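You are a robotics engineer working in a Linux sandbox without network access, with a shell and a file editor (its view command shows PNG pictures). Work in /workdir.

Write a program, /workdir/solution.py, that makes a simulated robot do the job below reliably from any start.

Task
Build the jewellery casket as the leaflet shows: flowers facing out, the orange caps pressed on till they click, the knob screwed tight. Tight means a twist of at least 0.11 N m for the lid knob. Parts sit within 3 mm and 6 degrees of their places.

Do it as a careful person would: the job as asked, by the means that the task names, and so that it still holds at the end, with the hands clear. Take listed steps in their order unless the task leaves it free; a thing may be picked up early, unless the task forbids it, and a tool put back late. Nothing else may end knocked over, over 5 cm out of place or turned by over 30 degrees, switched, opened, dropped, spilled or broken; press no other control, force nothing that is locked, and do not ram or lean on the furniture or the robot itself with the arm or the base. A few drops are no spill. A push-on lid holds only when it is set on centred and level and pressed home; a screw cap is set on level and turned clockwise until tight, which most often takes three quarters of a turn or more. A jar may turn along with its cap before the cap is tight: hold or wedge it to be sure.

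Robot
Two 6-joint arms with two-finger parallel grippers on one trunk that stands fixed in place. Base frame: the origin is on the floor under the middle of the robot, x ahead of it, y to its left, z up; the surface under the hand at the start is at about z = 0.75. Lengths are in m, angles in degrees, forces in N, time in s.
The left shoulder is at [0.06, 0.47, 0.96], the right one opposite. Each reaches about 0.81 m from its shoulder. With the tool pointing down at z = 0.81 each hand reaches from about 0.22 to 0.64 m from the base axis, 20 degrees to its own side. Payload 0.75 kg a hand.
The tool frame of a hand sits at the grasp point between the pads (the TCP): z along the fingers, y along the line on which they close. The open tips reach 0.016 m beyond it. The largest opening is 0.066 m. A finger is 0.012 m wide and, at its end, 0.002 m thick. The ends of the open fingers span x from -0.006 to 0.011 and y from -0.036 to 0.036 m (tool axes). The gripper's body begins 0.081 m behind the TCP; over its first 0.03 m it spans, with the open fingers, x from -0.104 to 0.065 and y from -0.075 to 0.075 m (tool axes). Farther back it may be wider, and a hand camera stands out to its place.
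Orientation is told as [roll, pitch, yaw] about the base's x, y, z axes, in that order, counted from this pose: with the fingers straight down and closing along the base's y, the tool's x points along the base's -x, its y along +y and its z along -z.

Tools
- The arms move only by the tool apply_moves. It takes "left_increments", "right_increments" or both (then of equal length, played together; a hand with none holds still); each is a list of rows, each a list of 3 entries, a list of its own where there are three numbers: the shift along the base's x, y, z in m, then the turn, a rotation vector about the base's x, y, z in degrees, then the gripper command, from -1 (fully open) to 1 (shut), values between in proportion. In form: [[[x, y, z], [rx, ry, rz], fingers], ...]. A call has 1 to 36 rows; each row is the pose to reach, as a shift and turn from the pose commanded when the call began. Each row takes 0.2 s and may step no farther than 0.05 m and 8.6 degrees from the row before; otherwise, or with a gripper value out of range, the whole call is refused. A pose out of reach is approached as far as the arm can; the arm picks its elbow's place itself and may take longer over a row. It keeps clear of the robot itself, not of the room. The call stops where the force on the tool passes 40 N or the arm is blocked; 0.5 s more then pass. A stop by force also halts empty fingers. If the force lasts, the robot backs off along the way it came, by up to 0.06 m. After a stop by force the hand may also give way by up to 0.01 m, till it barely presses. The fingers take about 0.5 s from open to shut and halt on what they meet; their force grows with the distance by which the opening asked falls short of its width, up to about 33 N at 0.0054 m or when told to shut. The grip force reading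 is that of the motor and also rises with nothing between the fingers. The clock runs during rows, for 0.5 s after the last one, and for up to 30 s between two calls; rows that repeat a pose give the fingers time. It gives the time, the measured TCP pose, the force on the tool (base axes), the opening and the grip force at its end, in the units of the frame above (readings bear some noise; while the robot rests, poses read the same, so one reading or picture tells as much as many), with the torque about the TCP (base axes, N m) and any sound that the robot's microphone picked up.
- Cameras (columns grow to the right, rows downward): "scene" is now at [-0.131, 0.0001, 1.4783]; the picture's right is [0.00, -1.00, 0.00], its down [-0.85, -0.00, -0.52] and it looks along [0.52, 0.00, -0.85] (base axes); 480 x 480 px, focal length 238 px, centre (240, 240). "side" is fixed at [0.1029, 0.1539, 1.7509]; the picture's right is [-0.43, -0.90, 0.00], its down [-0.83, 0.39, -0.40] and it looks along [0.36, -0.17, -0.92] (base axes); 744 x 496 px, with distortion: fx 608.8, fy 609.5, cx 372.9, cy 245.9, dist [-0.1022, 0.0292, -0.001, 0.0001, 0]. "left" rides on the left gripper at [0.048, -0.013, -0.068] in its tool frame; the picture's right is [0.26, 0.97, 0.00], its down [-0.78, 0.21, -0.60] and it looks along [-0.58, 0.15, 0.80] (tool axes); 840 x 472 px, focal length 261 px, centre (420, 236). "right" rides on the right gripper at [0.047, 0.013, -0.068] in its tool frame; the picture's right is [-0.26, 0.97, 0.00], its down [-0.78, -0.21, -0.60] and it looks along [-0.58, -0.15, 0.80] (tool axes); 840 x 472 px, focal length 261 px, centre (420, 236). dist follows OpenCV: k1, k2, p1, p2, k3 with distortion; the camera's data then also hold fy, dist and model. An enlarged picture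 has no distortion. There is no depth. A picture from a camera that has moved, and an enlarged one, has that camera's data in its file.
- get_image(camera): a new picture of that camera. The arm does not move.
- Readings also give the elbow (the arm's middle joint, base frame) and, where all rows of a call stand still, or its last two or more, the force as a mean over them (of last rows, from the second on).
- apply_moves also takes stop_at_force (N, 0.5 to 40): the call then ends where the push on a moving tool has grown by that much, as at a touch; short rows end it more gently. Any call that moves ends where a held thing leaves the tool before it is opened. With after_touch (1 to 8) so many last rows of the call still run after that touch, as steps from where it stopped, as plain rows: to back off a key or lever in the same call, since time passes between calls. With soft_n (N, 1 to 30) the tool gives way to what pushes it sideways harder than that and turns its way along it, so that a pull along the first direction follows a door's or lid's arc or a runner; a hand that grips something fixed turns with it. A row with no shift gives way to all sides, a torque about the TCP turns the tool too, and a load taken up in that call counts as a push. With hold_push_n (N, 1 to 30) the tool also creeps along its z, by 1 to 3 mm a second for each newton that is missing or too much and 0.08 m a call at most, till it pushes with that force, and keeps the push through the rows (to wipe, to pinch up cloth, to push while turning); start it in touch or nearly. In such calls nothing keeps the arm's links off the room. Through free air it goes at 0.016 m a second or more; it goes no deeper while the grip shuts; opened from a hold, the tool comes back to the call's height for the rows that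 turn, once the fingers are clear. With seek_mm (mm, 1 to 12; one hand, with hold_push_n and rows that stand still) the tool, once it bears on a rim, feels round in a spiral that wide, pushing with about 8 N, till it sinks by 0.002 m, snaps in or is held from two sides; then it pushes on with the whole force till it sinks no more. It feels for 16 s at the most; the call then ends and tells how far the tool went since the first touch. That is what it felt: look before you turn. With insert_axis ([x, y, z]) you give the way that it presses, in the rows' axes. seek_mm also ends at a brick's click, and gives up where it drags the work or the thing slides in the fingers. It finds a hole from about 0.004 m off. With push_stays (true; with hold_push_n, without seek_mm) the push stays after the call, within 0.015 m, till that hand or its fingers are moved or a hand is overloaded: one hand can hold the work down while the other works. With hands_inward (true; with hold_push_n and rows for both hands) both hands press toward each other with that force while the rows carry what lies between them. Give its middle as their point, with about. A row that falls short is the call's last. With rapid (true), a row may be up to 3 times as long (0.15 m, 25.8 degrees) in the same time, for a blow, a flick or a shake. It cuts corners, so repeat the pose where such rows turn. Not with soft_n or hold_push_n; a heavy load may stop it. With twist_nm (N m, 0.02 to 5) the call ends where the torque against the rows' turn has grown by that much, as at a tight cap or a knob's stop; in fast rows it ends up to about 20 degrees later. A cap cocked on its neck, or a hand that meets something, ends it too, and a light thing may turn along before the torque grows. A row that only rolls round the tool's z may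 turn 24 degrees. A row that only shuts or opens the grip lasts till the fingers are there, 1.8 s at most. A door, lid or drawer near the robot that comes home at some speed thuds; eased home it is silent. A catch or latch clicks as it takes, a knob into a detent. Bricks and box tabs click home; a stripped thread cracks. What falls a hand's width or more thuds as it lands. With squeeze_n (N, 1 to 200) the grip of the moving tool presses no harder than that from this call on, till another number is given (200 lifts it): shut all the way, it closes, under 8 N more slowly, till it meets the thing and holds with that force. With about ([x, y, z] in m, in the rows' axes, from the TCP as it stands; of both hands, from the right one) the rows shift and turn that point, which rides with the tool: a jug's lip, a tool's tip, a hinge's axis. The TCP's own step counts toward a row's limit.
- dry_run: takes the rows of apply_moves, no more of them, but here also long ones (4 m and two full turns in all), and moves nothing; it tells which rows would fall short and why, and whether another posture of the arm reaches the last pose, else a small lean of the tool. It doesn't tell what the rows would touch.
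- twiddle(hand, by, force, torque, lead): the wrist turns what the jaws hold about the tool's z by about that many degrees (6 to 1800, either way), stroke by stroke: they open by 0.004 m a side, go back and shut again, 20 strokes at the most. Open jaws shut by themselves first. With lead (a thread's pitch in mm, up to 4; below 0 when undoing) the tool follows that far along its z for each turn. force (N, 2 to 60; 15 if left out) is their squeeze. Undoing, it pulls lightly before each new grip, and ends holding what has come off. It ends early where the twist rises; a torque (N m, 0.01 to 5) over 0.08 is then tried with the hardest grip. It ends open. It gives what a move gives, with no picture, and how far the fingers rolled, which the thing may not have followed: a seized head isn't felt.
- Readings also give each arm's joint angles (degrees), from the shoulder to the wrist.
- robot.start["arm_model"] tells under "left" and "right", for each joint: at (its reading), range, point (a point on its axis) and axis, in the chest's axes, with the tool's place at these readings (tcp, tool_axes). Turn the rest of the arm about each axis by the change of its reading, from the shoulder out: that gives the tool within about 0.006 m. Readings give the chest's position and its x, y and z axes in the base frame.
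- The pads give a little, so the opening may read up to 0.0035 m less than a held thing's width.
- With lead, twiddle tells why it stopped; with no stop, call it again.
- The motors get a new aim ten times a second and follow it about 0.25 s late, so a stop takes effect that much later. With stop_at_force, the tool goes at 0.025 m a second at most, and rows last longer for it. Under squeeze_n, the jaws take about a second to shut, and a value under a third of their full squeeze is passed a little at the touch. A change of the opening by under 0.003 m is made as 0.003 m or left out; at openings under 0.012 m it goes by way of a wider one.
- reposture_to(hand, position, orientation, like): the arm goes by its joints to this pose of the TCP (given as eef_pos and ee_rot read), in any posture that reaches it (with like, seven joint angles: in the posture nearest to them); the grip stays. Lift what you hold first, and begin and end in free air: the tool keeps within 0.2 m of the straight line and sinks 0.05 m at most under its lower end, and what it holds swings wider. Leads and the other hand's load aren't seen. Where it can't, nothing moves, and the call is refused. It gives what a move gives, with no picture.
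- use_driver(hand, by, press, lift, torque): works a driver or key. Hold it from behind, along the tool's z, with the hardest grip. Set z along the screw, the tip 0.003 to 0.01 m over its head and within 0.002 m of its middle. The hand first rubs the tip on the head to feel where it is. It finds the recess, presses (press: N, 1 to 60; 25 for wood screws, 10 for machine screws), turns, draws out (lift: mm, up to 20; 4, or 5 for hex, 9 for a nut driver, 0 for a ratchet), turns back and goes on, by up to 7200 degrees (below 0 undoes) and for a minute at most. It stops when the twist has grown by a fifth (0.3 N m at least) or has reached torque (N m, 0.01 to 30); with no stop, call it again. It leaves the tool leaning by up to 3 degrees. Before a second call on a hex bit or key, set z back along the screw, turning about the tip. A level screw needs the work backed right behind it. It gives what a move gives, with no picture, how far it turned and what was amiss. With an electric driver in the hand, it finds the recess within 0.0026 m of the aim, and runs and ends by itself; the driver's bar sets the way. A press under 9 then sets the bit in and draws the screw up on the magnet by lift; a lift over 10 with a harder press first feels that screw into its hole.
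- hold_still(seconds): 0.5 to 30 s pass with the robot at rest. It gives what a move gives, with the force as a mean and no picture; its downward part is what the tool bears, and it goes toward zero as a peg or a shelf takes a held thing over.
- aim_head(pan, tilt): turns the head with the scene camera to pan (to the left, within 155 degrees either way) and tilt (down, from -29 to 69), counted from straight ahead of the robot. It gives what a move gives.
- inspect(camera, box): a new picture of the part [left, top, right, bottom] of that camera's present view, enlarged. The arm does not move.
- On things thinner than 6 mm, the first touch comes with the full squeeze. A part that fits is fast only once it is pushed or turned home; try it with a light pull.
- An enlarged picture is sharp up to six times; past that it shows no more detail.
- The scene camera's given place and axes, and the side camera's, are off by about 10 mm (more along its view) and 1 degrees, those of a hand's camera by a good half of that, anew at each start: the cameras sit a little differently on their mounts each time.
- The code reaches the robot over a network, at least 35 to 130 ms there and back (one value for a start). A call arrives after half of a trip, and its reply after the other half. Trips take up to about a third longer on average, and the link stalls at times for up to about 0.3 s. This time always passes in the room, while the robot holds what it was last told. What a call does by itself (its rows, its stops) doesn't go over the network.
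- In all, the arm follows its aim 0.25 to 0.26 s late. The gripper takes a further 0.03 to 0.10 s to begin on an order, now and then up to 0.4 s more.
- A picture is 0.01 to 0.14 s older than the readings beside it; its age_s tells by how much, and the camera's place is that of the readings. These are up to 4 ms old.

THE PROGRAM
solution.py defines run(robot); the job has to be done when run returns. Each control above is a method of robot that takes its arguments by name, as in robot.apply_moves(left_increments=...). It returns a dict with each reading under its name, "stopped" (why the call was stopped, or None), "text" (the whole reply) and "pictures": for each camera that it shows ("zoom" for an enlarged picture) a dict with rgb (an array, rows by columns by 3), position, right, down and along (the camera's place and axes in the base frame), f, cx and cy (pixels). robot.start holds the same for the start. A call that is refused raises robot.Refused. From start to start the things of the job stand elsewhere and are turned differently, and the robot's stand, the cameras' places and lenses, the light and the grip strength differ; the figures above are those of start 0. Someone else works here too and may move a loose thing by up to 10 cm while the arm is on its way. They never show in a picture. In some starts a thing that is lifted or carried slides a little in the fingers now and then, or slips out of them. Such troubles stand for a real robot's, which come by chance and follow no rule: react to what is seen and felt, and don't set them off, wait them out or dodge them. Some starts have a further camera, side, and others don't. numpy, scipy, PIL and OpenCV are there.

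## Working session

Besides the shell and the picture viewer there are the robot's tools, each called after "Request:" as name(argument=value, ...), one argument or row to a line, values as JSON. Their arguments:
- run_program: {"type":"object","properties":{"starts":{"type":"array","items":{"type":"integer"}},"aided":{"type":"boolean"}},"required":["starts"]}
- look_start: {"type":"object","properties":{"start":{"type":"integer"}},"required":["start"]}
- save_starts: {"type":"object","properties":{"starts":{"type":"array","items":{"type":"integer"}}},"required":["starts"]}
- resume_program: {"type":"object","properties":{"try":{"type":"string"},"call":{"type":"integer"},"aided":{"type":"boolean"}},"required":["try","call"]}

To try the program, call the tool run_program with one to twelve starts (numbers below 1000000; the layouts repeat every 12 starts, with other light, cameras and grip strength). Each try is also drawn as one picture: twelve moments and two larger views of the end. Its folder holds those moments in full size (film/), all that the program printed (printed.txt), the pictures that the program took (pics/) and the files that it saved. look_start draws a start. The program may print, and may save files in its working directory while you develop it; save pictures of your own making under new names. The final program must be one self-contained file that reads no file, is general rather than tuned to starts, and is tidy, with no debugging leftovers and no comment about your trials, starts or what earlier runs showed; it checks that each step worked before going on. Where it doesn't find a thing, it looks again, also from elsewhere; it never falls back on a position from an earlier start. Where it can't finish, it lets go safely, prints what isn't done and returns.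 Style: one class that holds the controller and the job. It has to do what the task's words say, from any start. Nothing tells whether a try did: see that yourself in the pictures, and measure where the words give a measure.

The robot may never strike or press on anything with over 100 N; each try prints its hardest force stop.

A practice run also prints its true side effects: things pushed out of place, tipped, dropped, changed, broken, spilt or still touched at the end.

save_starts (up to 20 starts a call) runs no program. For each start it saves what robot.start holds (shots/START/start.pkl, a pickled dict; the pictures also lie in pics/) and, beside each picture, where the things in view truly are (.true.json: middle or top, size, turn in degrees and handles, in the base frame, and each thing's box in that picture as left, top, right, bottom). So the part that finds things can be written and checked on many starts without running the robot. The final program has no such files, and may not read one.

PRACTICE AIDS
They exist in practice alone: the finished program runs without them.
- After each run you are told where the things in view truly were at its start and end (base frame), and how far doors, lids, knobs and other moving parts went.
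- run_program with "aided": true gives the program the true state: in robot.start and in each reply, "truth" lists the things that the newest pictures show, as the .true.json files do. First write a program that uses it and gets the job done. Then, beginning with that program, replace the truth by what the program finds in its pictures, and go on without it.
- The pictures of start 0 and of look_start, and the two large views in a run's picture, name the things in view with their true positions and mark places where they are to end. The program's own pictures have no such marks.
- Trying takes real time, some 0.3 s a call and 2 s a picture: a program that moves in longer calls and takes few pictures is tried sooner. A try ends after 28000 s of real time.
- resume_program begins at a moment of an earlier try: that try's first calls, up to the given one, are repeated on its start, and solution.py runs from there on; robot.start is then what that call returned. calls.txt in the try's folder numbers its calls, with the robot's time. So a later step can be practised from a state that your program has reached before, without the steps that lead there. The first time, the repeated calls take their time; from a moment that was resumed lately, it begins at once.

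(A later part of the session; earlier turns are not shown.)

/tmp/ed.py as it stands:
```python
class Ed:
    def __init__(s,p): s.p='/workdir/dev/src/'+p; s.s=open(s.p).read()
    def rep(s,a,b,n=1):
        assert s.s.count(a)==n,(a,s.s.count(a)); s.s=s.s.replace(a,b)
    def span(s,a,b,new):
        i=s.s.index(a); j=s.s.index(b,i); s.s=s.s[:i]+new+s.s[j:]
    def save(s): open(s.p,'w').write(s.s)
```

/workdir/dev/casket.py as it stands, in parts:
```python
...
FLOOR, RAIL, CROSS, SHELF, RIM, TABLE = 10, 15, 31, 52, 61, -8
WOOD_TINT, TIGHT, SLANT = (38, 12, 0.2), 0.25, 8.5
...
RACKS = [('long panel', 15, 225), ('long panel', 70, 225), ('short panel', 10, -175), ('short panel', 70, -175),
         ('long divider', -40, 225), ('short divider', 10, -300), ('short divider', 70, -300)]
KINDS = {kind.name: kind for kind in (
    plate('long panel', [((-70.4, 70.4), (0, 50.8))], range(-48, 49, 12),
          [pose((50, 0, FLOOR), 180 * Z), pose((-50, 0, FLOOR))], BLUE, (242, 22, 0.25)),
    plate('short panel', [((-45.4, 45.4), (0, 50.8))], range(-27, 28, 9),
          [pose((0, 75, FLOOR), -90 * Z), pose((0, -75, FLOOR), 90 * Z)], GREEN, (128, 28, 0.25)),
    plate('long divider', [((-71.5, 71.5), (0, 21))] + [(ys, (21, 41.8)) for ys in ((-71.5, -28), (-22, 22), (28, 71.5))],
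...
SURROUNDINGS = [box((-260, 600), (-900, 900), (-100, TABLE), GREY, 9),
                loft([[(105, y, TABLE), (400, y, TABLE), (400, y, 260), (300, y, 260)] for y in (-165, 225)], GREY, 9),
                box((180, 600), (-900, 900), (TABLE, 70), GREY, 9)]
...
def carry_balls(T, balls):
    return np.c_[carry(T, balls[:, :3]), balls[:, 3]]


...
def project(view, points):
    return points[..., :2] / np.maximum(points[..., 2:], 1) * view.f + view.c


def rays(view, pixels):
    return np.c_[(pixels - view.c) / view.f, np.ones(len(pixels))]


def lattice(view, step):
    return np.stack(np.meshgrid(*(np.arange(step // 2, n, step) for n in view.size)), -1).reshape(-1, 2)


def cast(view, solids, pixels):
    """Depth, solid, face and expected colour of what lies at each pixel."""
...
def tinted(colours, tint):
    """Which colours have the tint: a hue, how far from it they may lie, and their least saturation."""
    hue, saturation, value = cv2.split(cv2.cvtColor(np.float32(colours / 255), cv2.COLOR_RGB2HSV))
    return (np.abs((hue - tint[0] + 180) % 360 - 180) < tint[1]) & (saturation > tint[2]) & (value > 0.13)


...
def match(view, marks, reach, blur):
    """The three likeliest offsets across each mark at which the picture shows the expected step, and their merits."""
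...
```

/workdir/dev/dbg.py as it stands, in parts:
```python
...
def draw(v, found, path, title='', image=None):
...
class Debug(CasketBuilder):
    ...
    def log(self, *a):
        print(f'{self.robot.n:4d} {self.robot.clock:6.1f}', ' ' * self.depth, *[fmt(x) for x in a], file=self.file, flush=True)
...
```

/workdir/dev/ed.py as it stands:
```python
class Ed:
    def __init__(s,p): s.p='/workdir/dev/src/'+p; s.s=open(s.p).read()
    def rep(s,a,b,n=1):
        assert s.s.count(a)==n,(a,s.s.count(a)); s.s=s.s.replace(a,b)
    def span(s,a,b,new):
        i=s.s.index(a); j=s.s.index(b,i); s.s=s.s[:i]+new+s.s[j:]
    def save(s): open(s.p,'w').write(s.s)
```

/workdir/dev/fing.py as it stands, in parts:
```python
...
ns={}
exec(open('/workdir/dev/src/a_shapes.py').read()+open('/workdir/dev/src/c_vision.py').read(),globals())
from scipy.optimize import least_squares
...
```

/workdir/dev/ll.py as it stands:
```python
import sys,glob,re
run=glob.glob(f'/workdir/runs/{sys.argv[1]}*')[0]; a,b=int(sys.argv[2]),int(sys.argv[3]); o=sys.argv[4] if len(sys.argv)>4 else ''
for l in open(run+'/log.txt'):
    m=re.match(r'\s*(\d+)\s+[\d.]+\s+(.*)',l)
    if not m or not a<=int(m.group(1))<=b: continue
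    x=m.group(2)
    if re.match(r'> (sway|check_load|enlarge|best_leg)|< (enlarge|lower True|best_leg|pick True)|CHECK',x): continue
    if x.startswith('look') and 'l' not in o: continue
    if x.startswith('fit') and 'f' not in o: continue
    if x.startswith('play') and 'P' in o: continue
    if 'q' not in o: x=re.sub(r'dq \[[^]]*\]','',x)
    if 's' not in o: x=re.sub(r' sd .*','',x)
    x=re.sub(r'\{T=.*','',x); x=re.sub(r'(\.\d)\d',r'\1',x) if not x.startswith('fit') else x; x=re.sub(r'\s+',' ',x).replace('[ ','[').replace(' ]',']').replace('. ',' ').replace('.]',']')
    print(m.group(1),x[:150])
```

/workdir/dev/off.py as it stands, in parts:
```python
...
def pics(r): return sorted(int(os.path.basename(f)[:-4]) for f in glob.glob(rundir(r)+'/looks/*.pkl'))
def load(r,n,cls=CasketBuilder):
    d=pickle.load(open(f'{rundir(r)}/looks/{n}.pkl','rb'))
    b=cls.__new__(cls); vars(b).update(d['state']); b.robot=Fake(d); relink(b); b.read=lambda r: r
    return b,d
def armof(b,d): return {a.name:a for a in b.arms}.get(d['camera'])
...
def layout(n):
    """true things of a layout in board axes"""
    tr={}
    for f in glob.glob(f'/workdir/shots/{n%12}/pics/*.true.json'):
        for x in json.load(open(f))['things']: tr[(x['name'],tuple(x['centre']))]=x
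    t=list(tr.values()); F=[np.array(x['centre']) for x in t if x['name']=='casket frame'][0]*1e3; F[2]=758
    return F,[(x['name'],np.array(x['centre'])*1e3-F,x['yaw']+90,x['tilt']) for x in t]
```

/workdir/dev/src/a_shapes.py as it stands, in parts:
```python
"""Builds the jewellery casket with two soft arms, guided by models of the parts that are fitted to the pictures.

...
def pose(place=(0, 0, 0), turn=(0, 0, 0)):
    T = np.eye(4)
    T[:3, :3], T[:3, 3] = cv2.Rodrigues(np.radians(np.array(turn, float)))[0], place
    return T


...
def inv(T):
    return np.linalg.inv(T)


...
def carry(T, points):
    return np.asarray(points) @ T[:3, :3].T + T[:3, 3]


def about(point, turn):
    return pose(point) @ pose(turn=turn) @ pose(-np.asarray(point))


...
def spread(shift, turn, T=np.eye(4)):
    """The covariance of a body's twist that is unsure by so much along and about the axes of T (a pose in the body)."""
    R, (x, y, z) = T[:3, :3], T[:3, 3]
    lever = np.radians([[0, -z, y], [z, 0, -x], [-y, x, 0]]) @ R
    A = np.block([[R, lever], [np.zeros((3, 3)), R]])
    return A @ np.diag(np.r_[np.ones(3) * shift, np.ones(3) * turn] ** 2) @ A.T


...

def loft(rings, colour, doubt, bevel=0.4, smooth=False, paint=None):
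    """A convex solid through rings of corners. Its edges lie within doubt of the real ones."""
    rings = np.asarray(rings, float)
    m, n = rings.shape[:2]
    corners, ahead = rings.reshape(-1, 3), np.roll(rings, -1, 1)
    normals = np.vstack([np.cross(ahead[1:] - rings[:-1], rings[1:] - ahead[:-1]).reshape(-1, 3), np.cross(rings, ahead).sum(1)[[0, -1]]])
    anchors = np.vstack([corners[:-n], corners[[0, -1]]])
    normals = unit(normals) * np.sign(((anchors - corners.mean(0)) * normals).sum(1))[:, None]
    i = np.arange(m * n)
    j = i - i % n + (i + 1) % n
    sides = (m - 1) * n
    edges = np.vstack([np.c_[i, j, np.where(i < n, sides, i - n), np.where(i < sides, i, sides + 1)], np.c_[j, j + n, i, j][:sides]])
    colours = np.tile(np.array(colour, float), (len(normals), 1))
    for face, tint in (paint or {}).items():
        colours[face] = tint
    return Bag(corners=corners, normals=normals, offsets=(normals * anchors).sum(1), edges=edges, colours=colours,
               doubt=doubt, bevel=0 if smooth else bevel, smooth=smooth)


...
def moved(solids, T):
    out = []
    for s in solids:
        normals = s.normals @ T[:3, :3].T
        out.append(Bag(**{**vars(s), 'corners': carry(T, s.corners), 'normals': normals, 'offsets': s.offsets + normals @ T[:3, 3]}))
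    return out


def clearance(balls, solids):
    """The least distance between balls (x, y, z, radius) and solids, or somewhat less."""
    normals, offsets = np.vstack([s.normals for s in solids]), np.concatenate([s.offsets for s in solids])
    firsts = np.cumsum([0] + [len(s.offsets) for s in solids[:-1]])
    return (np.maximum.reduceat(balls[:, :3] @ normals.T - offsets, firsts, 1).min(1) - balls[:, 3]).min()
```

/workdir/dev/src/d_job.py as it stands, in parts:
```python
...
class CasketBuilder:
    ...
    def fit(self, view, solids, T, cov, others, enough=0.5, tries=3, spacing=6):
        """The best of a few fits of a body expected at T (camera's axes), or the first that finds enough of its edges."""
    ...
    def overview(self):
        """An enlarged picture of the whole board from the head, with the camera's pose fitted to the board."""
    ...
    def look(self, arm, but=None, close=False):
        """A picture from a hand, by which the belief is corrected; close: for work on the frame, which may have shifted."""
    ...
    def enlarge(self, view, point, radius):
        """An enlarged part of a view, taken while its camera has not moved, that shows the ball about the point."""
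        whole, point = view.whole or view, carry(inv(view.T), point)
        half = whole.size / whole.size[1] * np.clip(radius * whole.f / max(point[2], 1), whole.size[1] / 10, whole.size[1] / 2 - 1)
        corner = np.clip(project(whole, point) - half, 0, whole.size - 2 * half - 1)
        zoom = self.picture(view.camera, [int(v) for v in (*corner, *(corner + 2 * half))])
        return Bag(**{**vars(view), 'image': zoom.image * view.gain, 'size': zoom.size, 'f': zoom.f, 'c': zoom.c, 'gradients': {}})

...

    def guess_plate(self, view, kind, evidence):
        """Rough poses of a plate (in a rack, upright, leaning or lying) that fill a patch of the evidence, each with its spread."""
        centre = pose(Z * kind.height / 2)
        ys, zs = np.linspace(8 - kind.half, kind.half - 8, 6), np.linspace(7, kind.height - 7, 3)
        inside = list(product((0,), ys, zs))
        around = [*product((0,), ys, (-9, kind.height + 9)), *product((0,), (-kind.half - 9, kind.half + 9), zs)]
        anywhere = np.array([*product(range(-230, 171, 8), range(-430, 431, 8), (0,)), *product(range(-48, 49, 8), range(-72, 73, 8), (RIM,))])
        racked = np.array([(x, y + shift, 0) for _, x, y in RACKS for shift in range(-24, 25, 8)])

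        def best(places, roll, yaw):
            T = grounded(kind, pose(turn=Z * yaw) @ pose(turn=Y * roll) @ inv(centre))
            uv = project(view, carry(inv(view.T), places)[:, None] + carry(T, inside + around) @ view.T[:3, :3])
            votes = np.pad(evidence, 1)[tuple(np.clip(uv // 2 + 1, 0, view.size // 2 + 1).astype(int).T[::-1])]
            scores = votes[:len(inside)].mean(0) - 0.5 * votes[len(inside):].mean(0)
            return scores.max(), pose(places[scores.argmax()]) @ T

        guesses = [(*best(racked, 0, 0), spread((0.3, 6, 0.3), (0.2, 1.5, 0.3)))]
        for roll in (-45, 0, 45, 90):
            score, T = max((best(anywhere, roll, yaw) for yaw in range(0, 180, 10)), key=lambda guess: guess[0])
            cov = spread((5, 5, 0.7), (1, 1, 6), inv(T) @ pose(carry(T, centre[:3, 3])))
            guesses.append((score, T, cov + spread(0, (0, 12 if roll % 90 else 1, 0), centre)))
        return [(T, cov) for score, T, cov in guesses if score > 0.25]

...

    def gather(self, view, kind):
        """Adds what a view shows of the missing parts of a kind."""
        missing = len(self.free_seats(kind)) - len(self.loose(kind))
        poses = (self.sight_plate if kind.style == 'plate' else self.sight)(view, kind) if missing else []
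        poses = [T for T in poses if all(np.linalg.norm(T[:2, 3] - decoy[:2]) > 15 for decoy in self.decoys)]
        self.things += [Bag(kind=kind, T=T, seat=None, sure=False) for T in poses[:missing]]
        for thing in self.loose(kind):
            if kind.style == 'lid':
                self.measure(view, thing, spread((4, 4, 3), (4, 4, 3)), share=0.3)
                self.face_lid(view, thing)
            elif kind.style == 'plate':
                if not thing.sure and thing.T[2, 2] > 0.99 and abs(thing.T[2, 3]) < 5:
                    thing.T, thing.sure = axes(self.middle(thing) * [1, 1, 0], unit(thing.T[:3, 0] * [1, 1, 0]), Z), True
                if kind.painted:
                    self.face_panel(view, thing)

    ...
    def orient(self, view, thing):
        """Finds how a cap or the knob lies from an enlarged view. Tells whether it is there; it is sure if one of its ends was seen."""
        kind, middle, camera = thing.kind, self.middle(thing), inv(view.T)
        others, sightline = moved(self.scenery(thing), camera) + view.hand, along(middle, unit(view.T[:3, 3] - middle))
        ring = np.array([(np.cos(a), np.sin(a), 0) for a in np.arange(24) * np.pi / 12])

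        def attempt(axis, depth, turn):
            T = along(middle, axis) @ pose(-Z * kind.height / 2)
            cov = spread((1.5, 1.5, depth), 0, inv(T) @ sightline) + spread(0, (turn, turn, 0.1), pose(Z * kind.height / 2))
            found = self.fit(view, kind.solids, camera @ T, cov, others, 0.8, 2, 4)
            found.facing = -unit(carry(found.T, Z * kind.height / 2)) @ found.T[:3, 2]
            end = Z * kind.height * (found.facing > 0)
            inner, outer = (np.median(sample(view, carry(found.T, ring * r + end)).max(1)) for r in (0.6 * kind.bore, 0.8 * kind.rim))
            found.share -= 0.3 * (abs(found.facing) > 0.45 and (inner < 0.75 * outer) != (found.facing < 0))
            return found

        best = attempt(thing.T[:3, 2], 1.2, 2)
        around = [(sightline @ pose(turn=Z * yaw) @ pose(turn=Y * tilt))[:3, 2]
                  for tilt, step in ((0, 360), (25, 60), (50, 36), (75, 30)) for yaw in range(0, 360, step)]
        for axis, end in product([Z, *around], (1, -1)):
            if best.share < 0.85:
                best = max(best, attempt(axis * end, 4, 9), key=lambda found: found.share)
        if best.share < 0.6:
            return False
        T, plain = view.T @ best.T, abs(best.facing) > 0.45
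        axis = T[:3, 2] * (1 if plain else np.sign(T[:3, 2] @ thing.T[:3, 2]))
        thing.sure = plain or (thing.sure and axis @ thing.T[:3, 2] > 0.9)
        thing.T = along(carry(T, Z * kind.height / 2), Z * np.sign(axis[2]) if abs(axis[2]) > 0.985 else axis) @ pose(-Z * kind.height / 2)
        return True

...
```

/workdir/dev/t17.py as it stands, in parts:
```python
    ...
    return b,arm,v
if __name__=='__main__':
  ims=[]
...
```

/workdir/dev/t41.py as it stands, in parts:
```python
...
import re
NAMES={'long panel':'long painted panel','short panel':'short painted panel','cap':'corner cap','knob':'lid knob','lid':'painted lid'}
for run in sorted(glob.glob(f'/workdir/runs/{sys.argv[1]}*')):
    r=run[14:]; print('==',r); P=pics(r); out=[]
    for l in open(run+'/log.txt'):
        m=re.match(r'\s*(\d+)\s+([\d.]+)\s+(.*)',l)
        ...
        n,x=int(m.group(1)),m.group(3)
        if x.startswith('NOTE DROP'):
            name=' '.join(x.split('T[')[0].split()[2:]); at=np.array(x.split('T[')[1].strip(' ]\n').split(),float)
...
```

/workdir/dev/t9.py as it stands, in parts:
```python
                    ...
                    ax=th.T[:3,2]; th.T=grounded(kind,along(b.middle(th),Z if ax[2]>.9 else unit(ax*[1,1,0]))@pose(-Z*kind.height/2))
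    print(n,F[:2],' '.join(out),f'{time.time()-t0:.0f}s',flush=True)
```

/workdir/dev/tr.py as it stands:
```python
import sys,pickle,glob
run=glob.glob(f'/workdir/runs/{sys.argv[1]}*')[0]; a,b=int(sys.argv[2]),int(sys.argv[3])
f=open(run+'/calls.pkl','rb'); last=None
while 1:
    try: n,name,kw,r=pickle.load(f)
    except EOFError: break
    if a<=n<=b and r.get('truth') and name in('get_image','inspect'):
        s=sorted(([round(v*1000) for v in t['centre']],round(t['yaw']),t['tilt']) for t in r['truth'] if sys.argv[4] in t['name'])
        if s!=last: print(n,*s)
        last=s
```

View /tmp/s.png

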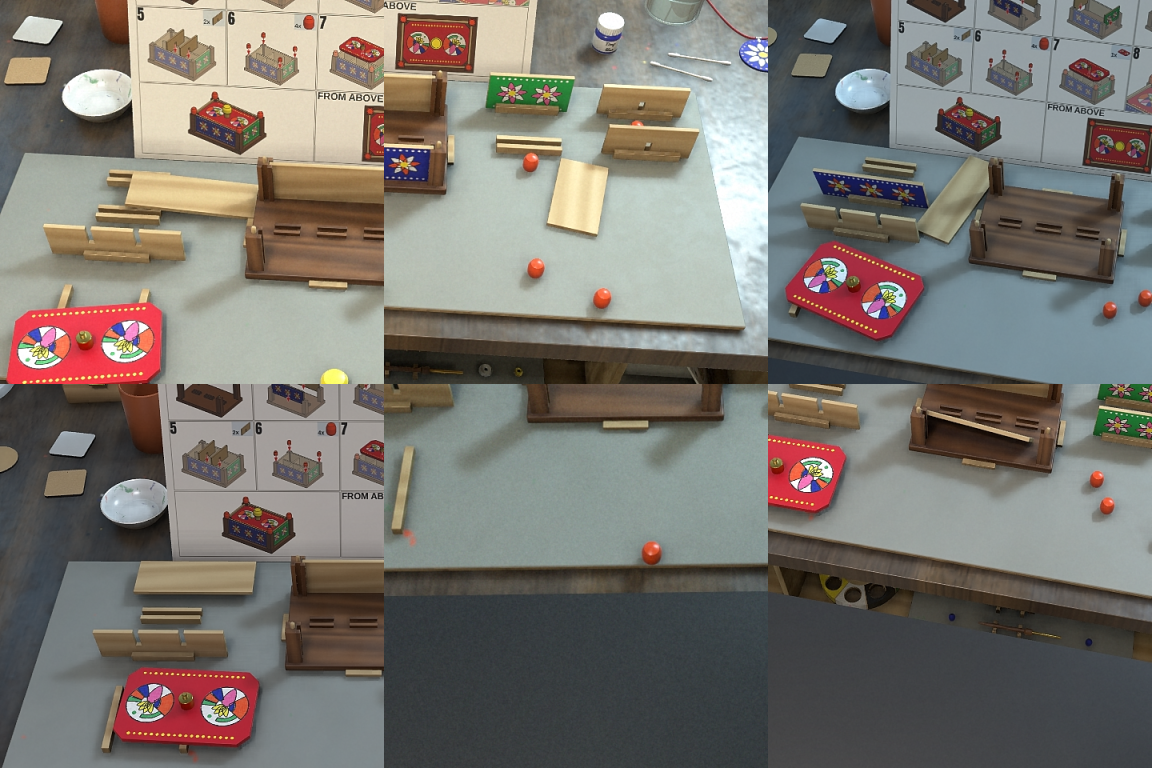

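```bash
cd /workdir/dev; grep -n -A16 "^def clearance" src/a_shapes.py; python3 - <<'E'
from ed import Ed
e=Ed('d_job.py')
e.span("    def guess_plate(self, view, kind, evidence):","    def gather(","""    def guess_plate(self, view, kind, votes, depth):
        \"\"\"Rough poses in which a plate could rest (in a rack, upright, leaning, flat) and would fill a patch of the votes.\"\"\"
        def cells(points):
            return np.clip((points[..., :2] + [300, 500]) / 2, 0, [299, 499]).astype(np.int32)

        relief = np.full((500, 300), TABLE, np.float32)
        for solid in sorted(self.scenery(), key=lambda solid: solid.corners[:, 2].max()):
            cv2.fillConvexPoly(relief, cv2.convexHull(cells(solid.corners)), solid.corners[:, 2].max())
        reliefs, size = np.dstack([relief, cv2.dilate(relief, np.ones((5, 5)))]), np.array([0, kind.half, kind.height / 2])
        sheet = np.array(list(product((0,), np.linspace(-1, 1, 13), np.linspace(-1, 1, 9)))) * size
        sides = np.array([[(0, s * t, s), (0, s, s * t)] for s in (-1, 1) for t in np.linspace(-0.7, 0.7, 5)]).transpose(1, 0, 2)
        probes, ways = np.vstack([sheet[::2] * 0.8, sides.reshape(-1, 3) * (size + 8)]), circle(8)

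        def rate(tries):
            \"\"\"The merits and the heights of tries (x, y and three angles) that are dropped onto the scenery.\"\"\"
            turns, places = Rotation.from_euler('xyz', tries[:, 2:], degrees=True).as_matrix().transpose(0, 2, 1), tries[:, None, :3] * [1, 1, 0]
            points = sheet @ turns
            under, near = reliefs[tuple(cells(points + places).T[::-1])].T - points[..., 2]
            places[:, 0, 2] = under.max(1)
            support = np.where((near > places[..., 2] - 3)[..., None], points @ ways.T, -99).max(1).min(1)
            places[:, 0, 2] += 2.5 * np.abs(turns[:, 0, 2])
            seen = carry(inv(view.T), probes @ turns + places)
            at = tuple(np.clip(project(view, seen) // 2 + 1, 0, view.size // 2 + 1).astype(int).T[::-1])
            inside, around = np.split(np.pad(votes, 1)[at] * (seen[..., 2].T < np.pad(depth, 1)[at] + 6), [-20])
            return inside.mean(0) - 0.6 * around.clip(0).reshape(4, 5, -1).mean(1).max(0) + 0.02 * np.minimum(support + 2, 0), places[:, 0]

        ray = rays(view, lattice(view, 2)[self.rng.permutation(np.flatnonzero(votes == 1))]) @ view.T[:3, :3].T
        spots = view.T[:3, 3] + ray * ((self.rng.uniform(0, 50, len(ray)) - view.T[2, 3]) / np.minimum(ray[:, 2], -1e-3))[:, None]
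        spots = np.resize(spots[(np.abs(spots[:, :2] + [30, 0]) < [200, 430]).all(1), :2], (5000, 2))
        families = [(np.array([(x, y, 0, 0, 0) for _, x, y in RACKS] * 20), (0, 10, 0, 0, 0))]
        for roll, jitter in ((0, (8, 8, 0, 0, 10)), (-45, (8, 8, 3, 14, 10)), (45, (8, 8, 3, 14, 10)), (90, (8, 8, 3, 4, 10))):
            families.append((np.c_[spots, np.tile((0, roll), (5000, 1)), self.rng.uniform(0, 180, 5000)], jitter))
        guesses = []
        for tries, jitter in families:
            for scale in (1, 0.7, 0.5, 0.35, 0.2, 0.1):
                tries = np.vstack([tries[:1], tries + self.rng.normal(0, scale * np.array(jitter), tries.shape)])
                merits, places = rate(tries)
                tries, place = tries[np.argsort(-merits)[:120]].repeat(10, 0), places[merits.argmax()]
            T = pose(place, Rotation.from_euler('xyz', tries[0, 2:], degrees=True).as_rotvec(degrees=True)) @ pose(-size * Z)
            cov = spread(np.r_[jitter[:2], 1] / 2 + 0.2, (0.1, 0.1, jitter[4] / 2 + 0.2), inv(T) @ pose(place))
            guesses += [(T, cov + spread(0, (jitter[2] + 0.2, jitter[3] / 2 + 1, 0), pose(size * Z)))] * int(merits.max() > 0.2)
        return guesses

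    def sight_plate(self, view, kind):
        \"\"\"The poses of a plate that explain the edges and a patch of its colours which nothing known does, the likeliest first.\"\"\"
        def coloured(image):
            return cv2.morphologyEx(np.uint8(tinted(image, kind.tint) | tinted(image, WOOD_TINT)), cv2.MORPH_CLOSE, np.ones((3, 3))) > 0

        camera, scenery, middle = inv(view.T), self.scenery(), Z * kind.height / 2
        others, pixels, seen = moved(scenery, camera) + view.hand, lattice(view, 2), coloured(view.image[1::2, 1::2])
        depth, _, _, expected = (values.reshape(*seen.shape, -1).squeeze() for values in cast(view, others, pixels))
        votes, fits = np.where(seen, np.where(coloured(expected), 0.3, 1), -1), []
        for guess, cov in self.guess_plate(view, kind, votes, depth):
            zoom = self.enlarge(view, carry(guess, middle), kind.half + 25)
            flips = [np.zeros(3)] + [180 * (Z if kind.painted else X)] * int(kind.painted or guess[2, 2] < 0.9)
            for flip in flips:
                turned = inv(about(middle, flip))[:3, :3]
                found = self.fit(zoom, kind.solids, camera @ guess @ about(middle, flip), cov, others[1:], 0.8, spacing=4)
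                shown = cast(view, moved(kind.solids, found.T), pixels)[0].reshape(seen.shape) < depth + 3
                room = clearance(carry_balls(view.T @ found.T, kind.balls), scenery + SURROUNDINGS[:1])
                if found.share > 0.5 and -4 < room < 8 and votes[shown].sum() > 0:
                    fits.append((found.share, votes[shown].sum(), view.T @ found.T))
        most = max([filled for _, filled, _ in fits], default=1)
        return [T for _, _, T in sorted(fits, key=lambda fit: -fit[0] - 0.5 * fit[1] / most)]

""".replace("                turned = inv(about(middle, flip))[:3, :3]\n",""))
e.rep("""        ring = np.array([(np.cos(a), np.sin(a), 0) for a in np.arange(24) * np.pi / 12])
""","")
e.rep("ring * r + end","circle(24) * r + end")
e.save()
e=Ed('a_shapes.py')
e.rep("def loft(","""def circle(count):
    return np.array([(np.cos(a), np.sin(a), 0) for a in np.arange(count) * 2 * np.pi / count])


def loft(""")
e.save()
E
python3 build.py; grep -n -A9 "^def lathe" src/a_shapes.py
cat > t40.py <<'E'
"""offline sight_plate on logged surveys after drops"""
from off import *
import re
NAMES={'long panel':'long painted panel','short panel':'short painted panel'}
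def case(r,n,name,verbose=False):
    b,d=load(r,n); P=pics(r)
    zs=[]
    for k in P:
        if n<k<n+60:
            z=load(r,k)[1]
            if z['camera']!=d['camera'] : 
                if d['camera']!='scene': break
                continue
            if z['region'] is None and d['camera']!='scene': break
            if z['region']: zs.append(z)
    seq=[load(r,n-1)[1],d] if d['camera']=='scene' else [d]
    class F2(Fake):
        def aim_head(s,**k): return None
        def get_image(s,**k):
            if seq: return seq.pop(0)['reply']
            def off(z): return np.abs(np.array(z['region'])-k['box']).sum()
            z=min(zs,key=off,default=None)
            return z['reply'] if z and off(z)<.9*(k['box'][2]-k['box'][0]) else dict(pictures=dict(zoom=list(d['reply']['pictures'].values())[0]))
        inspect=get_image
    b.robot=F2(d); kind=KINDS[name]
    b.things=[t for t in b.things if t.sure or t.kind.style!='plate']
    v=b.overview() if d['camera']=='scene' else b.look(armof(b,d))
    ims=[]; of=b.fit
    def fit2(view,*a,**k):
        f=of(view,*a,**k); T=v.T@f.T; G=v.T@a[1]
        if verbose: print('  ',round(f.share,2),f.count,desc(G,kind),desc(T,kind), round(clearance(carry_balls(T, kind.balls), b.scenery() + SURROUNDINGS[:1]),1)); ims.append(draw(view,f,None))
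        return f
    b.fit=fit2; t0=time.time(); R=b.sight_plate(v,kind)
    site=inv(pose(b.belief[:3],b.belief[3]*Z)); F=[t for t in d['truth'] if t['name']=='casket frame']; off=carry(site,np.array(F[0]['centre'])*1e3)-[0,0,34.5] if F else 0
    C=[(carry(site,np.array(t['centre'])*1e3)-off,t['tilt']) for t in d['truth'] if t['name']==NAMES.get(name,name)]
    known=[carry(b.place(t),Z*24) for t in b.things if t.kind is kind]
    C=sorted(C,key=lambda c:-min([np.linalg.norm(c[0]-k) for k in known]+[999]))[:1]
    print(r[9:],n,name,'true',*[f'{c[0].round().astype(int)}t{c[1]}' for c in C],'got',*[desc(T,kind) for T in R[:2]],f'{time.time()-t0:.0f}s')
    if ims: sheet(ims,4,.5)
def desc(T,kind): return f"{carry(T,Z*kind.height/2).round().astype(int)}t{np.degrees(np.arccos(np.clip(T[2,2],-1,1))):.0f}".replace('  ',' ').replace('  ',' ').replace('[ ','[')
if __name__=='__main__':
    if len(sys.argv)>2: case(sys.argv[1],int(sys.argv[2]),sys.argv[3],True)
    else:
        for run in sorted(glob.glob(f'/workdir/runs/{sys.argv[1]}*')):
            armed=False
            for l in open(run+'/log.txt'):
                if 'NOTE DROP' in l or (run.endswith('55') and l.startswith(' 525')): armed=True
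                m=re.match(r'\s*(\d+)\s+[\d.]+\s+> sight_plate view (.*)',l)
                if m and armed: armed=False; case(run[14:],int(m.group(1)),m.group(2))
E
python3 t40.py 024
```

```text
124:def clearance(balls, solids):
125-    """The least distance between balls (x, y, z, radius) and solids, or somewhat less."""
126-    normals, offsets = np.vstack([s.normals for s in solids]), np.concatenate([s.offsets for s in solids])
127-    firsts = np.cumsum([0] + [len(s.offsets) for s in solids[:-1]])
128-    return (np.maximum.reduceat(balls[:, :3] @ normals.T - offsets, firsts, 1).min(1) - balls[:, 3]).min()
129-
130-
115:def lathe(profile, colour, doubt, sides=20, **more):
116-    angles = np.arange(sides) * 2 * np.pi / sides
117-    return loft([[(r * np.cos(a), r * np.sin(a), z) for a in angles] for r, z in profile], colour, doubt, smooth=True, **more)
118-
119-
120-def moved(solids, T):
121-    out = []
122-    for s in solids:
123-        normals = s.normals @ T[:3, :3].T
124-        out.append(Bag(**{**vars(s), 'corners': carry(T, s.corners), 'normals': normals, 'offsets': s.offsets + normals @ T[:3, 3]}))
48 37 long panel true [ 15 220  23]t0 got [17 224 24]t1 [17 224 24]t1 2s
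48 137 long panel true [ 43 157   8]t90 got [43 158 13]t88 [41 158 15]t92 2s
48 242 short panel true [ -58 -224    1]t90 got [-56 -223 3]t90 [-56 -223 3]t90 2s
48 367 short panel true [ -93 -182    1]t90 got [-99 -178 11]t86 [-95 -180 6]t95 2s
48 490 long divider true [-2  5 39]t90 got [-29 -1 64]t96 [-29 -1 64]t83 2s
50 90 long panel true [-29  11  30]t39 got [-236 -20 19]t29 [-230 -15 17]t20 2s
51 37 long panel true [ 75 226  25]t0 got [70 226 26]t0 [71 226 25]t0 2s
51 109 long panel true [ 20 224  25]t0 got [15 224 26]t0 [11 221 31]t1 2s
51 239 short panel true [-159  -23   27]t0 got [-163 -23 26]t0 [-163 -23 26]t0 2s
51 356 long divider true [-37 224  22]t0 got [-40 223 21]t0 [-40 223 21]t0 2s
51 548 short divider true [-159 -167   22]t0 got [-163 -167 21]t0 [-163 -167 21]t0 1s
52 38 long panel true [  1 218  29]t31 got [-220 6 17]t2 [-221 -3 19]t3 2s
53 36 long panel true [ 39 119   3]t90 got [34 121 5]t90 2s
53 111 long panel true [ 42 117   0]t90 got [36 121 5]t89 [37 121 3]t90 2s
53 270 short panel true [   8 -182   24]t0 got [10 -179 26]t0 [10 -190 25]t0 2s
53 420 short panel true [  70 -176   25]t0 got [62 -174 34]t1 [70 -175 26]t0 2s
53 630 short divider true [   9 -298   20]t0 got [10 -298 21]t1 [10 -298 20]t0 2s
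55 37 long panel true [ 71 221  24]t0 got [70 222 26]t0 [71 222 25]t0 2s
55 212 short panel true [  71 -178   24]t0 got [70 -179 25]t0 [70 -179 25]t0 2s
55 408 short divider true [  11 -297   10]t90 got [6 -298 15]t89 [8 -298 13]t91 2s
55 531 short divider true [ -83 -185   19]t180 got [-85 -186 21]t0 [-86 -186 22]t0 2s
57 147 long panel true [ 71 226  24]t0 got [72 222 24]t1 [80 225 28]t22 2s
57 236 short panel true [-139  -42    1]t90 got [-143 -46 3]t91 [-143 -46 4]t90 2s
57 334 short panel true [-142 -149    1]t90 got [-147 -153 5]t90 [-161 -149 25]t4 2s
57 544 short divider true [  12 -295   21]t0 got [12 -301 20]t2 [10 -300 21]t0 2s
59 118 long panel true [ 69 201  13]t90 got [69 203 12]t89 [68 202 13]t90 2s
```

```bash
cd /workdir/dev; python3 tr.py 024_start55 395 540 "short divider" | cut -c1-90 | awk 'NR<14 || NR%2==0' | head -30; python3 ll.py 024_start55 495 526 f | grep -v -E "^[0-9]+ (>|<) (see_load|settle|raise|lower)" | cut -c1-150 | tail -28
```

```text
407 ([445, -148, 770], -89, 90) ([506, -150, 779], -90, 0)
426 ([269, -48, 811], -90, 0) ([445, -148, 770], -89, 90)
439 ([270, -50, 779], -90, 0) ([445, -148, 770], -89, 90)
449 ([435, 126, 865], 0, 5) ([445, -148, 770], -89, 90)
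454 ([435, 125, 850], 0, 5) ([445, -148, 770], -89, 90)
471 ([434, 127, 835], 0, 1) ([445, -148, 770], -89, 90)
481 ([435, 127, 816], 0, 0) ([445, -148, 770], -89, 90)
489 ([435, 127, 805], 0, 1) ([445, -148, 770], -89, 90)
499 ([434, 128, 789], 0, 0) ([444, -148, 770], -89, 90)
513 ([301, -112, 855], -108, 86) ([434, 128, 789], 0, 0)
525 ([351, -36, 779], 57, 180) ([434, 128, 789], 0, 0)
511 play 28 at [-142.9 -282.7 95.5] miss [2.5 5.3 19.1] [3 -0.8 0.1] F [0 -3 1] gap 41.1
513 fit1 share 0.87 n 608 d [2.04 -2.74 -3.31 -0.67 -0.05 -0.04]
515 fit1 share 0.95 n 483 d [1.07 0.02 -1.55 0.02 -0.06 0.08]
515 head True
515 fit2 share 0.00 n 0 d [0 0 0 -0 -0 -0]
515 fit3 share 0.00 n 0 d [0 0 0 -0 -0 -0]
515 fit4 share 0.00 n 0 d [0 0 0 -0 -0 -0]
515 fit5 share 0.95 n 211 d [-0.83 0.46 0.16 0.4 0.9 -0.28]
516 play 7 at [-144.1 -279.6 93.6] miss [1.2 8.4 40.2] [4.5 -1.4 -0.5] F [0 4 1] gap 41.1
517 play 7 at [-142.9 -280.1 94.8] miss [2.4 8 45.4] [5.2 -1.3 -0.7] F [1 -0 2] gap 41.1
518 play 6 at [-145.7 -283.0 125.3] miss [-0.2 5.0 34.4] [3.2 -0.9 -0.3] F [0 -3 -2] gap 41.1
519 play 2 at [-144.9 -278.5 162.1] miss [0.8 4.5 36.7] [3.4 -1.1 -0.4] F [0 -2 -4] gap 41.1
519 > release right
520 SOUND thud
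521 play 7 at [-146.6 -247.9 294.3] miss [0.4 7.5 48.0] [4.9 -0.8 -0.1] F [0 -2 -4] gap 56.1
521 > pick {thing=short divider arm=left grip=T[-0 -20.4 46.6 -110.4 110.4 29.5] to=T[-1.5 26.6 10 0 -0 -90.0] drop=0 cost=4.4 girth=5 seat=T[-0 25 10
522 play 33 at [-197.0 -696.8 329.0] miss [1.4 4.0 48.2] [-2.3 -0.1 -4.4] F [4 -1 4] gap 56.1
523 play 32 at [-121.1 -238.6 126.8] miss [0.3 -0.5 1.3] [-0.1 0.3 -0.1] F [-4 7 2] gap 66.0
523 > locate left short divider
525 fit1 share 0.00 n 0 d [0 0 0 0 -0 0]
525 fit2 share 0.00 n 0 d [0 0 0 0 -0 0]
525 fit3 share 0.01 n 2 d [-9.1 -4.26 0 -0.12 0.49 -7.42]
525 > lose short divider
525 SETBACK Setback the short divider is not where it was
525 > withdraw left
526 play 5 at [-122.1 -238.3 173.7] miss [-0.8 0.6 1.9] [-0.1 -0.1 -0.0] F [0 -2 -4] gap 66.0
526 > withdraw right
526 > survey
```

```bash
cd /workdir/dev; cat > calls.py <<'E'
import pickle,glob
def calls(run):
    f=open(glob.glob(f'/workdir/runs/{run}*')[0]+'/calls.pkl','rb')
    while True:
        try: yield pickle.load(f)
        except EOFError: return
E
python3 - <<'E'
from calls import *
import collections,re
for n,name,kw,r in calls('024_start55'):
    if n in (511,516): print(n,{k:v for k,v in r.items() if k.startswith('right_j') or not k.startswith(('left','right','truth','text','wall','chest','head'))}); print(r['text'][-520:])
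keys=collections.Counter()
for run in glob.glob('/workdir/runs/02[34]*'):
    for n,name,kw,r in calls(run[14:]):
        for k in r:
            if not k.startswith(('left_','right_')): keys[k]+=1
print(keys)
E
```

```text
511 {'stopped': None, 'clock': 714.7, 'right_joint angles': [81.0, 35.1, 0.0, 95.5, -57.6, 81.8, -43.1]}
moment: [0.04, 0.05, 0.09]
right_finger_gap: 0.0411
right_grasp_force: 24.5
right_joint angles: [81.0, 35.1, 0.0, 95.5, -57.6, 81.8, -43.1]
right_elbow: [0.095, -0.251, 1.1709]
right hand out of reach, approached as far as the arm can: row 26 (row 26: the arm would meet the robot's body; short by 0.012 m and 2.0 degrees)
right joints allow a turn about the tool's z of: [210.0, -130.0]
chest position: [-0.0, -0.0001, 0.9598]
chest axes: [[1.0, 0.0, 0.0], [0.0, 1.0, 0.0], [0.0, 0.0, 1.0]]
head pan, tilt: [15.8, 51.9]
516 {'stopped': None, 'clock': 717.3, 'right_joint angles': [80.9, 35.2, 0.0, 95.7, -57.9, 81.1, -42.4]}
oment: [-0.1, -0.04, -0.11]
right_finger_gap: 0.0411
right_grasp_force: 24.0
right_joint angles: [80.9, 35.2, 0.0, 95.7, -57.9, 81.1, -42.4]
right_elbow: [0.0951, -0.251, 1.1712]
right hand out of reach, approached as far as the arm can: row 3 (row 3: the arm would meet the robot's body; short by 0.004 m and 0.0 degrees)
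right joints allow a turn about the tool's z of: [210.0, -130.0]
chest position: [-0.0, -0.0001, 0.9598]
chest axes: [[1.0, 0.0, 0.0], [0.0, 1.0, 0.0], [0.0, 0.0, 1.0]]
head pan, tilt: [15.8, 51.9]
Counter({'stopped': 13037, 'text': 13037, 'truth': 13037, 'wall': 13037, 'clock': 9540, 'chest position': 9540, 'chest axes': 9540, 'head pan, tilt': 9540, "left joints allow a turn about the tool's z of": 5526, "right joints allow a turn about the tool's z of": 2286, 'taken': 2207, '5.00 times; it has an f, cx and cy of its own': 823, 'heard': 53, '1.98 times; it has an f, cx and cy of its own': 30, '4.97 times; it has an f, cx and cy of its own': 15, '2.10 times; it has an f, cx and cy of its own': 14, '1.70 times; it has an f, cx and cy of its own': 11, 'left hand out of reach, approached as far as the arm can': 11, '2.29 times; it has an f, cx and cy of its own': 10, '2.01 times; it has an f, cx and cy of its own': 10, '4.03 times; it has an f, cx and cy of its own': 8, 'right hand out of reach, approached as far as the arm can': 8, '4.33 times; it has an f, cx and cy of its own': 7, '2.31 times; it has an f, cx and cy of its own': 7, '3.13 times; it has an f, cx and cy of its own': 6, '4.67 times; it has an f, cx and cy of its own': 6, '4.25 times; it has an f, cx and cy of its own': 6, '4.41 times; it has an f, cx and cy of its own': 6, '1.90 times; it has an f, cx and cy of its own': 6, '2.42 times; it has an f, cx and cy of its own': 5, '2.83 times; it has an f, cx and cy of its own': 4, '3.01 times; it has an f, cx and cy of its own': 4, '1.96 times; it has an f, cx and cy of its own': 4, '4.00 times; it has an f, cx and cy of its own': 4, '4.44 times; it has an f, cx and cy of its own': 4, '4.54 times; it has an f, cx and cy of its own': 4, '2.62 times; it has an f,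 cx and cy of its own': 4, '2.91 times; it has an f, cx and cy of its own': 4, '2.49 times; it has an f, cx and cy of its own': 4, '2.67 times; it has an f, cx and cy of its own': 4, '2.22 times; it has an f, cx and cy of its own': 4, '2.65 times; it has an f, cx and cy of its own': 4, '2.84 times; it has an f, cx and cy of its own': 3, '1.99 times; it has an f, cx and cy of its own': 3, '2.93 times; it has an f, cx and cy of its own': 3, '1.44 times; it has an f, cx and cy of its own': 3, '1.88 times; it has an f, cx and cy of its own': 3, '2.03 times; it has an f, cx and cy of its own': 3, '2.23 times; it has an f, cx and cy of its own': 3, '4.14 times; it has an f, cx and cy of its own': 3, '4.63 times; it has an f, cx and cy of its own': 3, '4.61 times; it has an f, cx and cy of its own': 3, '2.35 times; it has an f, cx and cy of its own': 3, '4.10 times; it has an f, cx and cy of its own': 3, 'stopped in row 4 (left hand)': 3, '4.24 times; it has an f, cx and cy of its own': 3, '2.78 times; it has an f, cx and cy of its own': 3, 'stopped in row 5 (left hand)': 3, '2.61 times; it has an f, cx and cy of its own': 3, '3.78 times; it has an f, cx and cy of its own': 3, '3.97 times; it has an f, cx and cy of its own': 3, '4.35 times; it has an f, cx and cy of its own': 3, '2.74 times; it has an f, cx and cy of its own': 3, '3.25 times; it has an f, cx and cy of its own': 3, '2.02 times; it has an f, cx and cy of its own': 3, '2.80 times; it has an f, cx and cy of its own': 3, '2.06 times; it has an f, cx and cy of its own': 3, '2.32 times; it has an f, cx and cy of its own': 3, '2.28 times; it has an f, cx and cy of its own': 3, '4.18 times; it has an f, cx and cy of its own': 3, '2.70 times; it has an f, cx and cy of its own': 3, '2.41 times; it has an f, cx and cy of its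 own': 3, '1.71 times; it has an f, cx and cy of its own': 2, '2.07 times; it has an f, cx and cy of its own': 2, '2.71 times; it has an f, cx and cy of its own': 2, '2.97 times; it has an f, cx and cy of its own': 2, '2.08 times; it has an f, cx and cy of its own': 2, '1.84 times; it has an f, cx and cy of its own': 2, '3.12 times; it has an f, cx and cy of its own': 2, '2.99 times; it has an f, cx and cy of its own': 2, '3.37 times; it has an f, cx and cy of its own': 2, '2.79 times; it has an f, cx and cy of its own': 2, '1.87 times; it has an f, cx and cy of its own': 2, '1.43 times; it has an f, cx and cy of its own': 2, '2.90 times; it has an f, cx and cy of its own': 2, '4.64 times; it has an f, cx and cy of its own': 2, 'stopped in row 7 (left hand)': 2, '2.40 times; it has an f, cx and cy of its own': 2, '4.02 times; it has an f, cx and cy of its own': 2, '3.03 times; it has an f, cx and cy of its own': 2, '1.80 times; it has an f, cx and cy of its own': 2, '4.22 times; it has an f, cx and cy of its own': 2, '4.28 times; it has an f, cx and cy of its own': 2, '4.42 times; it has an f, cx and cy of its own': 2, '2.58 times; it has an f, cx and cy of its own': 2, '2.55 times; it has an f, cx and cy of its own': 2, '2.13 times; it has an f, cx and cy of its own': 2, '4.40 times; it has an f, cx and cy of its own': 2, '2.73 times; it has an f, cx and cy of its own': 2, 'stopped in row 6 (right hand)': 2, '1.83 times; it has an f, cx and cy of its own': 2, '4.72 times; it has an f, cx and cy of its own': 2, '4.52 times; it has an f, cx and cy of its own': 2, '3.10 times; it has an f, cx and cy of its own': 2, '2.81 times; it has an f, cx and cy of its own': 2, '1.91 times; it has an f, cx and cy of its own': 2, '3.90 times; it has an f, cx and cy of its own': 2, '2.76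 times; it has an f, cx and cy of its own': 2, '2.12 times; it has an f, cx and cy of its own': 2, '1.95 times; it has an f, cx and cy of its own': 2, '3.04 times; it has an f, cx and cy of its own': 2, '2.68 times; it has an f, cx and cy of its own': 2, '1.74 times; it has an f, cx and cy of its own': 2, '1.94 times; it has an f, cx and cy of its own': 2, '4.45 times; it has an f, cx and cy of its own': 2, '4.92 times; it has an f, cx and cy of its own': 2, '2.38 times; it has an f, cx and cy of its own': 2, '2.36 times; it has an f, cx and cy of its own': 2, '2.48 times; it has an f, cx and cy of its own': 2, '2.34 times; it has an f, cx and cy of its own': 2, '3.93 times; it has an f, cx and cy of its own': 2, '4.31 times; it has an f, cx and cy of its own': 2, '3.92 times; it has an f, cx and cy of its own': 2, '4.37 times; it has an f, cx and cy of its own': 2, '2.45 times; it has an f, cx and cy of its own': 2, '4.29 times; it has an f, cx and cy of its own': 2, '3.94 times; it has an f, cx and cy of its own': 2, '2.47 times; it has an f, cx and cy of its own': 2, '2.72 times; it has an f, cx and cy of its own': 2, '2.56 times; it has an f, cx and cy of its own': 2, '3.17 times; it has an f, cx and cy of its own': 1, '2.24 times; it has an f, cx and cy of its own': 1, '1.97 times; it has an f, cx and cy of its own': 1, '3.15 times; it has an f, cx and cy of its own': 1, '1.75 times; it has an f, cx and cy of its own': 1, '3.58 times; it has an f, cx and cy of its own': 1, '3.35 times; it has an f, cx and cy of its own': 1, '1.51 times; it has an f, cx and cy of its own': 1, '2.21 times; it has an f, cx and cy of its own': 1, '2.95 times; it has an f, cx and cy of its own': 1, '3.18 times; it has an f, cx and cy of its own': 1, '2.54 times; it has an f, cx and cy of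 its own': 1, '1.93 times; it has an f, cx and cy of its own': 1, '4.12 times; it has an f, cx and cy of its own': 1, '3.81 times; it has an f, cx and cy of its own': 1, '4.88 times; it has an f, cx and cy of its own': 1, '4.06 times; it has an f, cx and cy of its own': 1, '4.94 times; it has an f, cx and cy of its own': 1, '3.98 times; it has an f, cx and cy of its own': 1, 'stopped in row 3 (left hand)': 1, '4.59 times; it has an f, cx and cy of its own': 1, '4.77 times; it has an f, cx and cy of its own': 1, '4.47 times; it has an f, cx and cy of its own': 1, '3.87 times; it has an f, cx and cy of its own': 1, '4.49 times; it has an f, cx and cy of its own': 1, '3.96 times; it has an f, cx and cy of its own': 1, '3.68 times; it has an f, cx and cy of its own': 1, '4.58 times; it has an f, cx and cy of its own': 1, '3.73 times; it has an f, cx and cy of its own': 1, '2.09 times; it has an f, cx and cy of its own': 1, '2.00 times; it has an f, cx and cy of its own': 1, '2.37 times; it has an f, cx and cy of its own': 1, '1.92 times; it has an f, cx and cy of its own': 1, '1.64 times; it has an f, cx and cy of its own': 1, '1.66 times; it has an f, cx and cy of its own': 1, '3.08 times; it has an f, cx and cy of its own': 1, '3.06 times; it has an f, cx and cy of its own': 1, '2.64 times; it has an f, cx and cy of its own': 1, '2.59 times; it has an f, cx and cy of its own': 1, '2.27 times; it has an f, cx and cy of its own': 1, '3.77 times; it has an f, cx and cy of its own': 1, '4.20 times; it has an f, cx and cy of its own': 1, '2.04 times; it has an f, cx and cy of its own': 1, '4.69 times; it has an f, cx and cy of its own': 1, '4.75 times; it has an f, cx and cy of its own': 1, '4.04 times; it has an f, cx and cy of its own': 1, '2.75 times; it has an f, cx and cy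 of its own': 1, '2.17 times; it has an f, cx and cy of its own': 1, '1.69 times; it has an f, cx and cy of its own': 1, '2.43 times; it has an f, cx and cy of its own': 1, '2.50 times; it has an f, cx and cy of its own': 1, '2.96 times; it has an f, cx and cy of its own': 1, '2.18 times; it has an f, cx and cy of its own': 1, '3.40 times; it has an f, cx and cy of its own': 1, '1.85 times; it has an f, cx and cy of its own': 1, '2.51 times; it has an f, cx and cy of its own': 1, '3.02 times; it has an f, cx and cy of its own': 1, '4.87 times; it has an f, cx and cy of its own': 1, 'stopped in row 6 (left hand)': 1, '1.76 times; it has an f, cx and cy of its own': 1, '3.63 times; it has an f, cx and cy of its own': 1, '4.82 times; it has an f, cx and cy of its own': 1, 'stopped in row 17 (right hand)': 1, '2.98 times; it has an f, cx and cy of its own': 1, '2.86 times; it has an f, cx and cy of its own': 1, '2.85 times; it has an f, cx and cy of its own': 1, '3.83 times; it has an f, cx and cy of its own': 1, '2.39 times; it has an f, cx and cy of its own': 1, '2.14 times; it has an f, cx and cy of its own': 1, '2.87 times; it has an f, cx and cy of its own': 1, '2.46 times; it has an f, cx and cy of its own': 1, '4.07 times; it has an f, cx and cy of its own': 1, '4.21 times; it has an f, cx and cy of its own': 1, '3.50 times; it has an f, cx and cy of its own': 1, '2.77 times; it has an f, cx and cy of its own': 1, '2.25 times; it has an f, cx and cy of its own': 1, '2.44 times; it has an f, cx and cy of its own': 1, '2.66 times; it has an f, cx and cy of its own': 1, '2.52 times; it has an f, cx and cy of its own': 1})
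```

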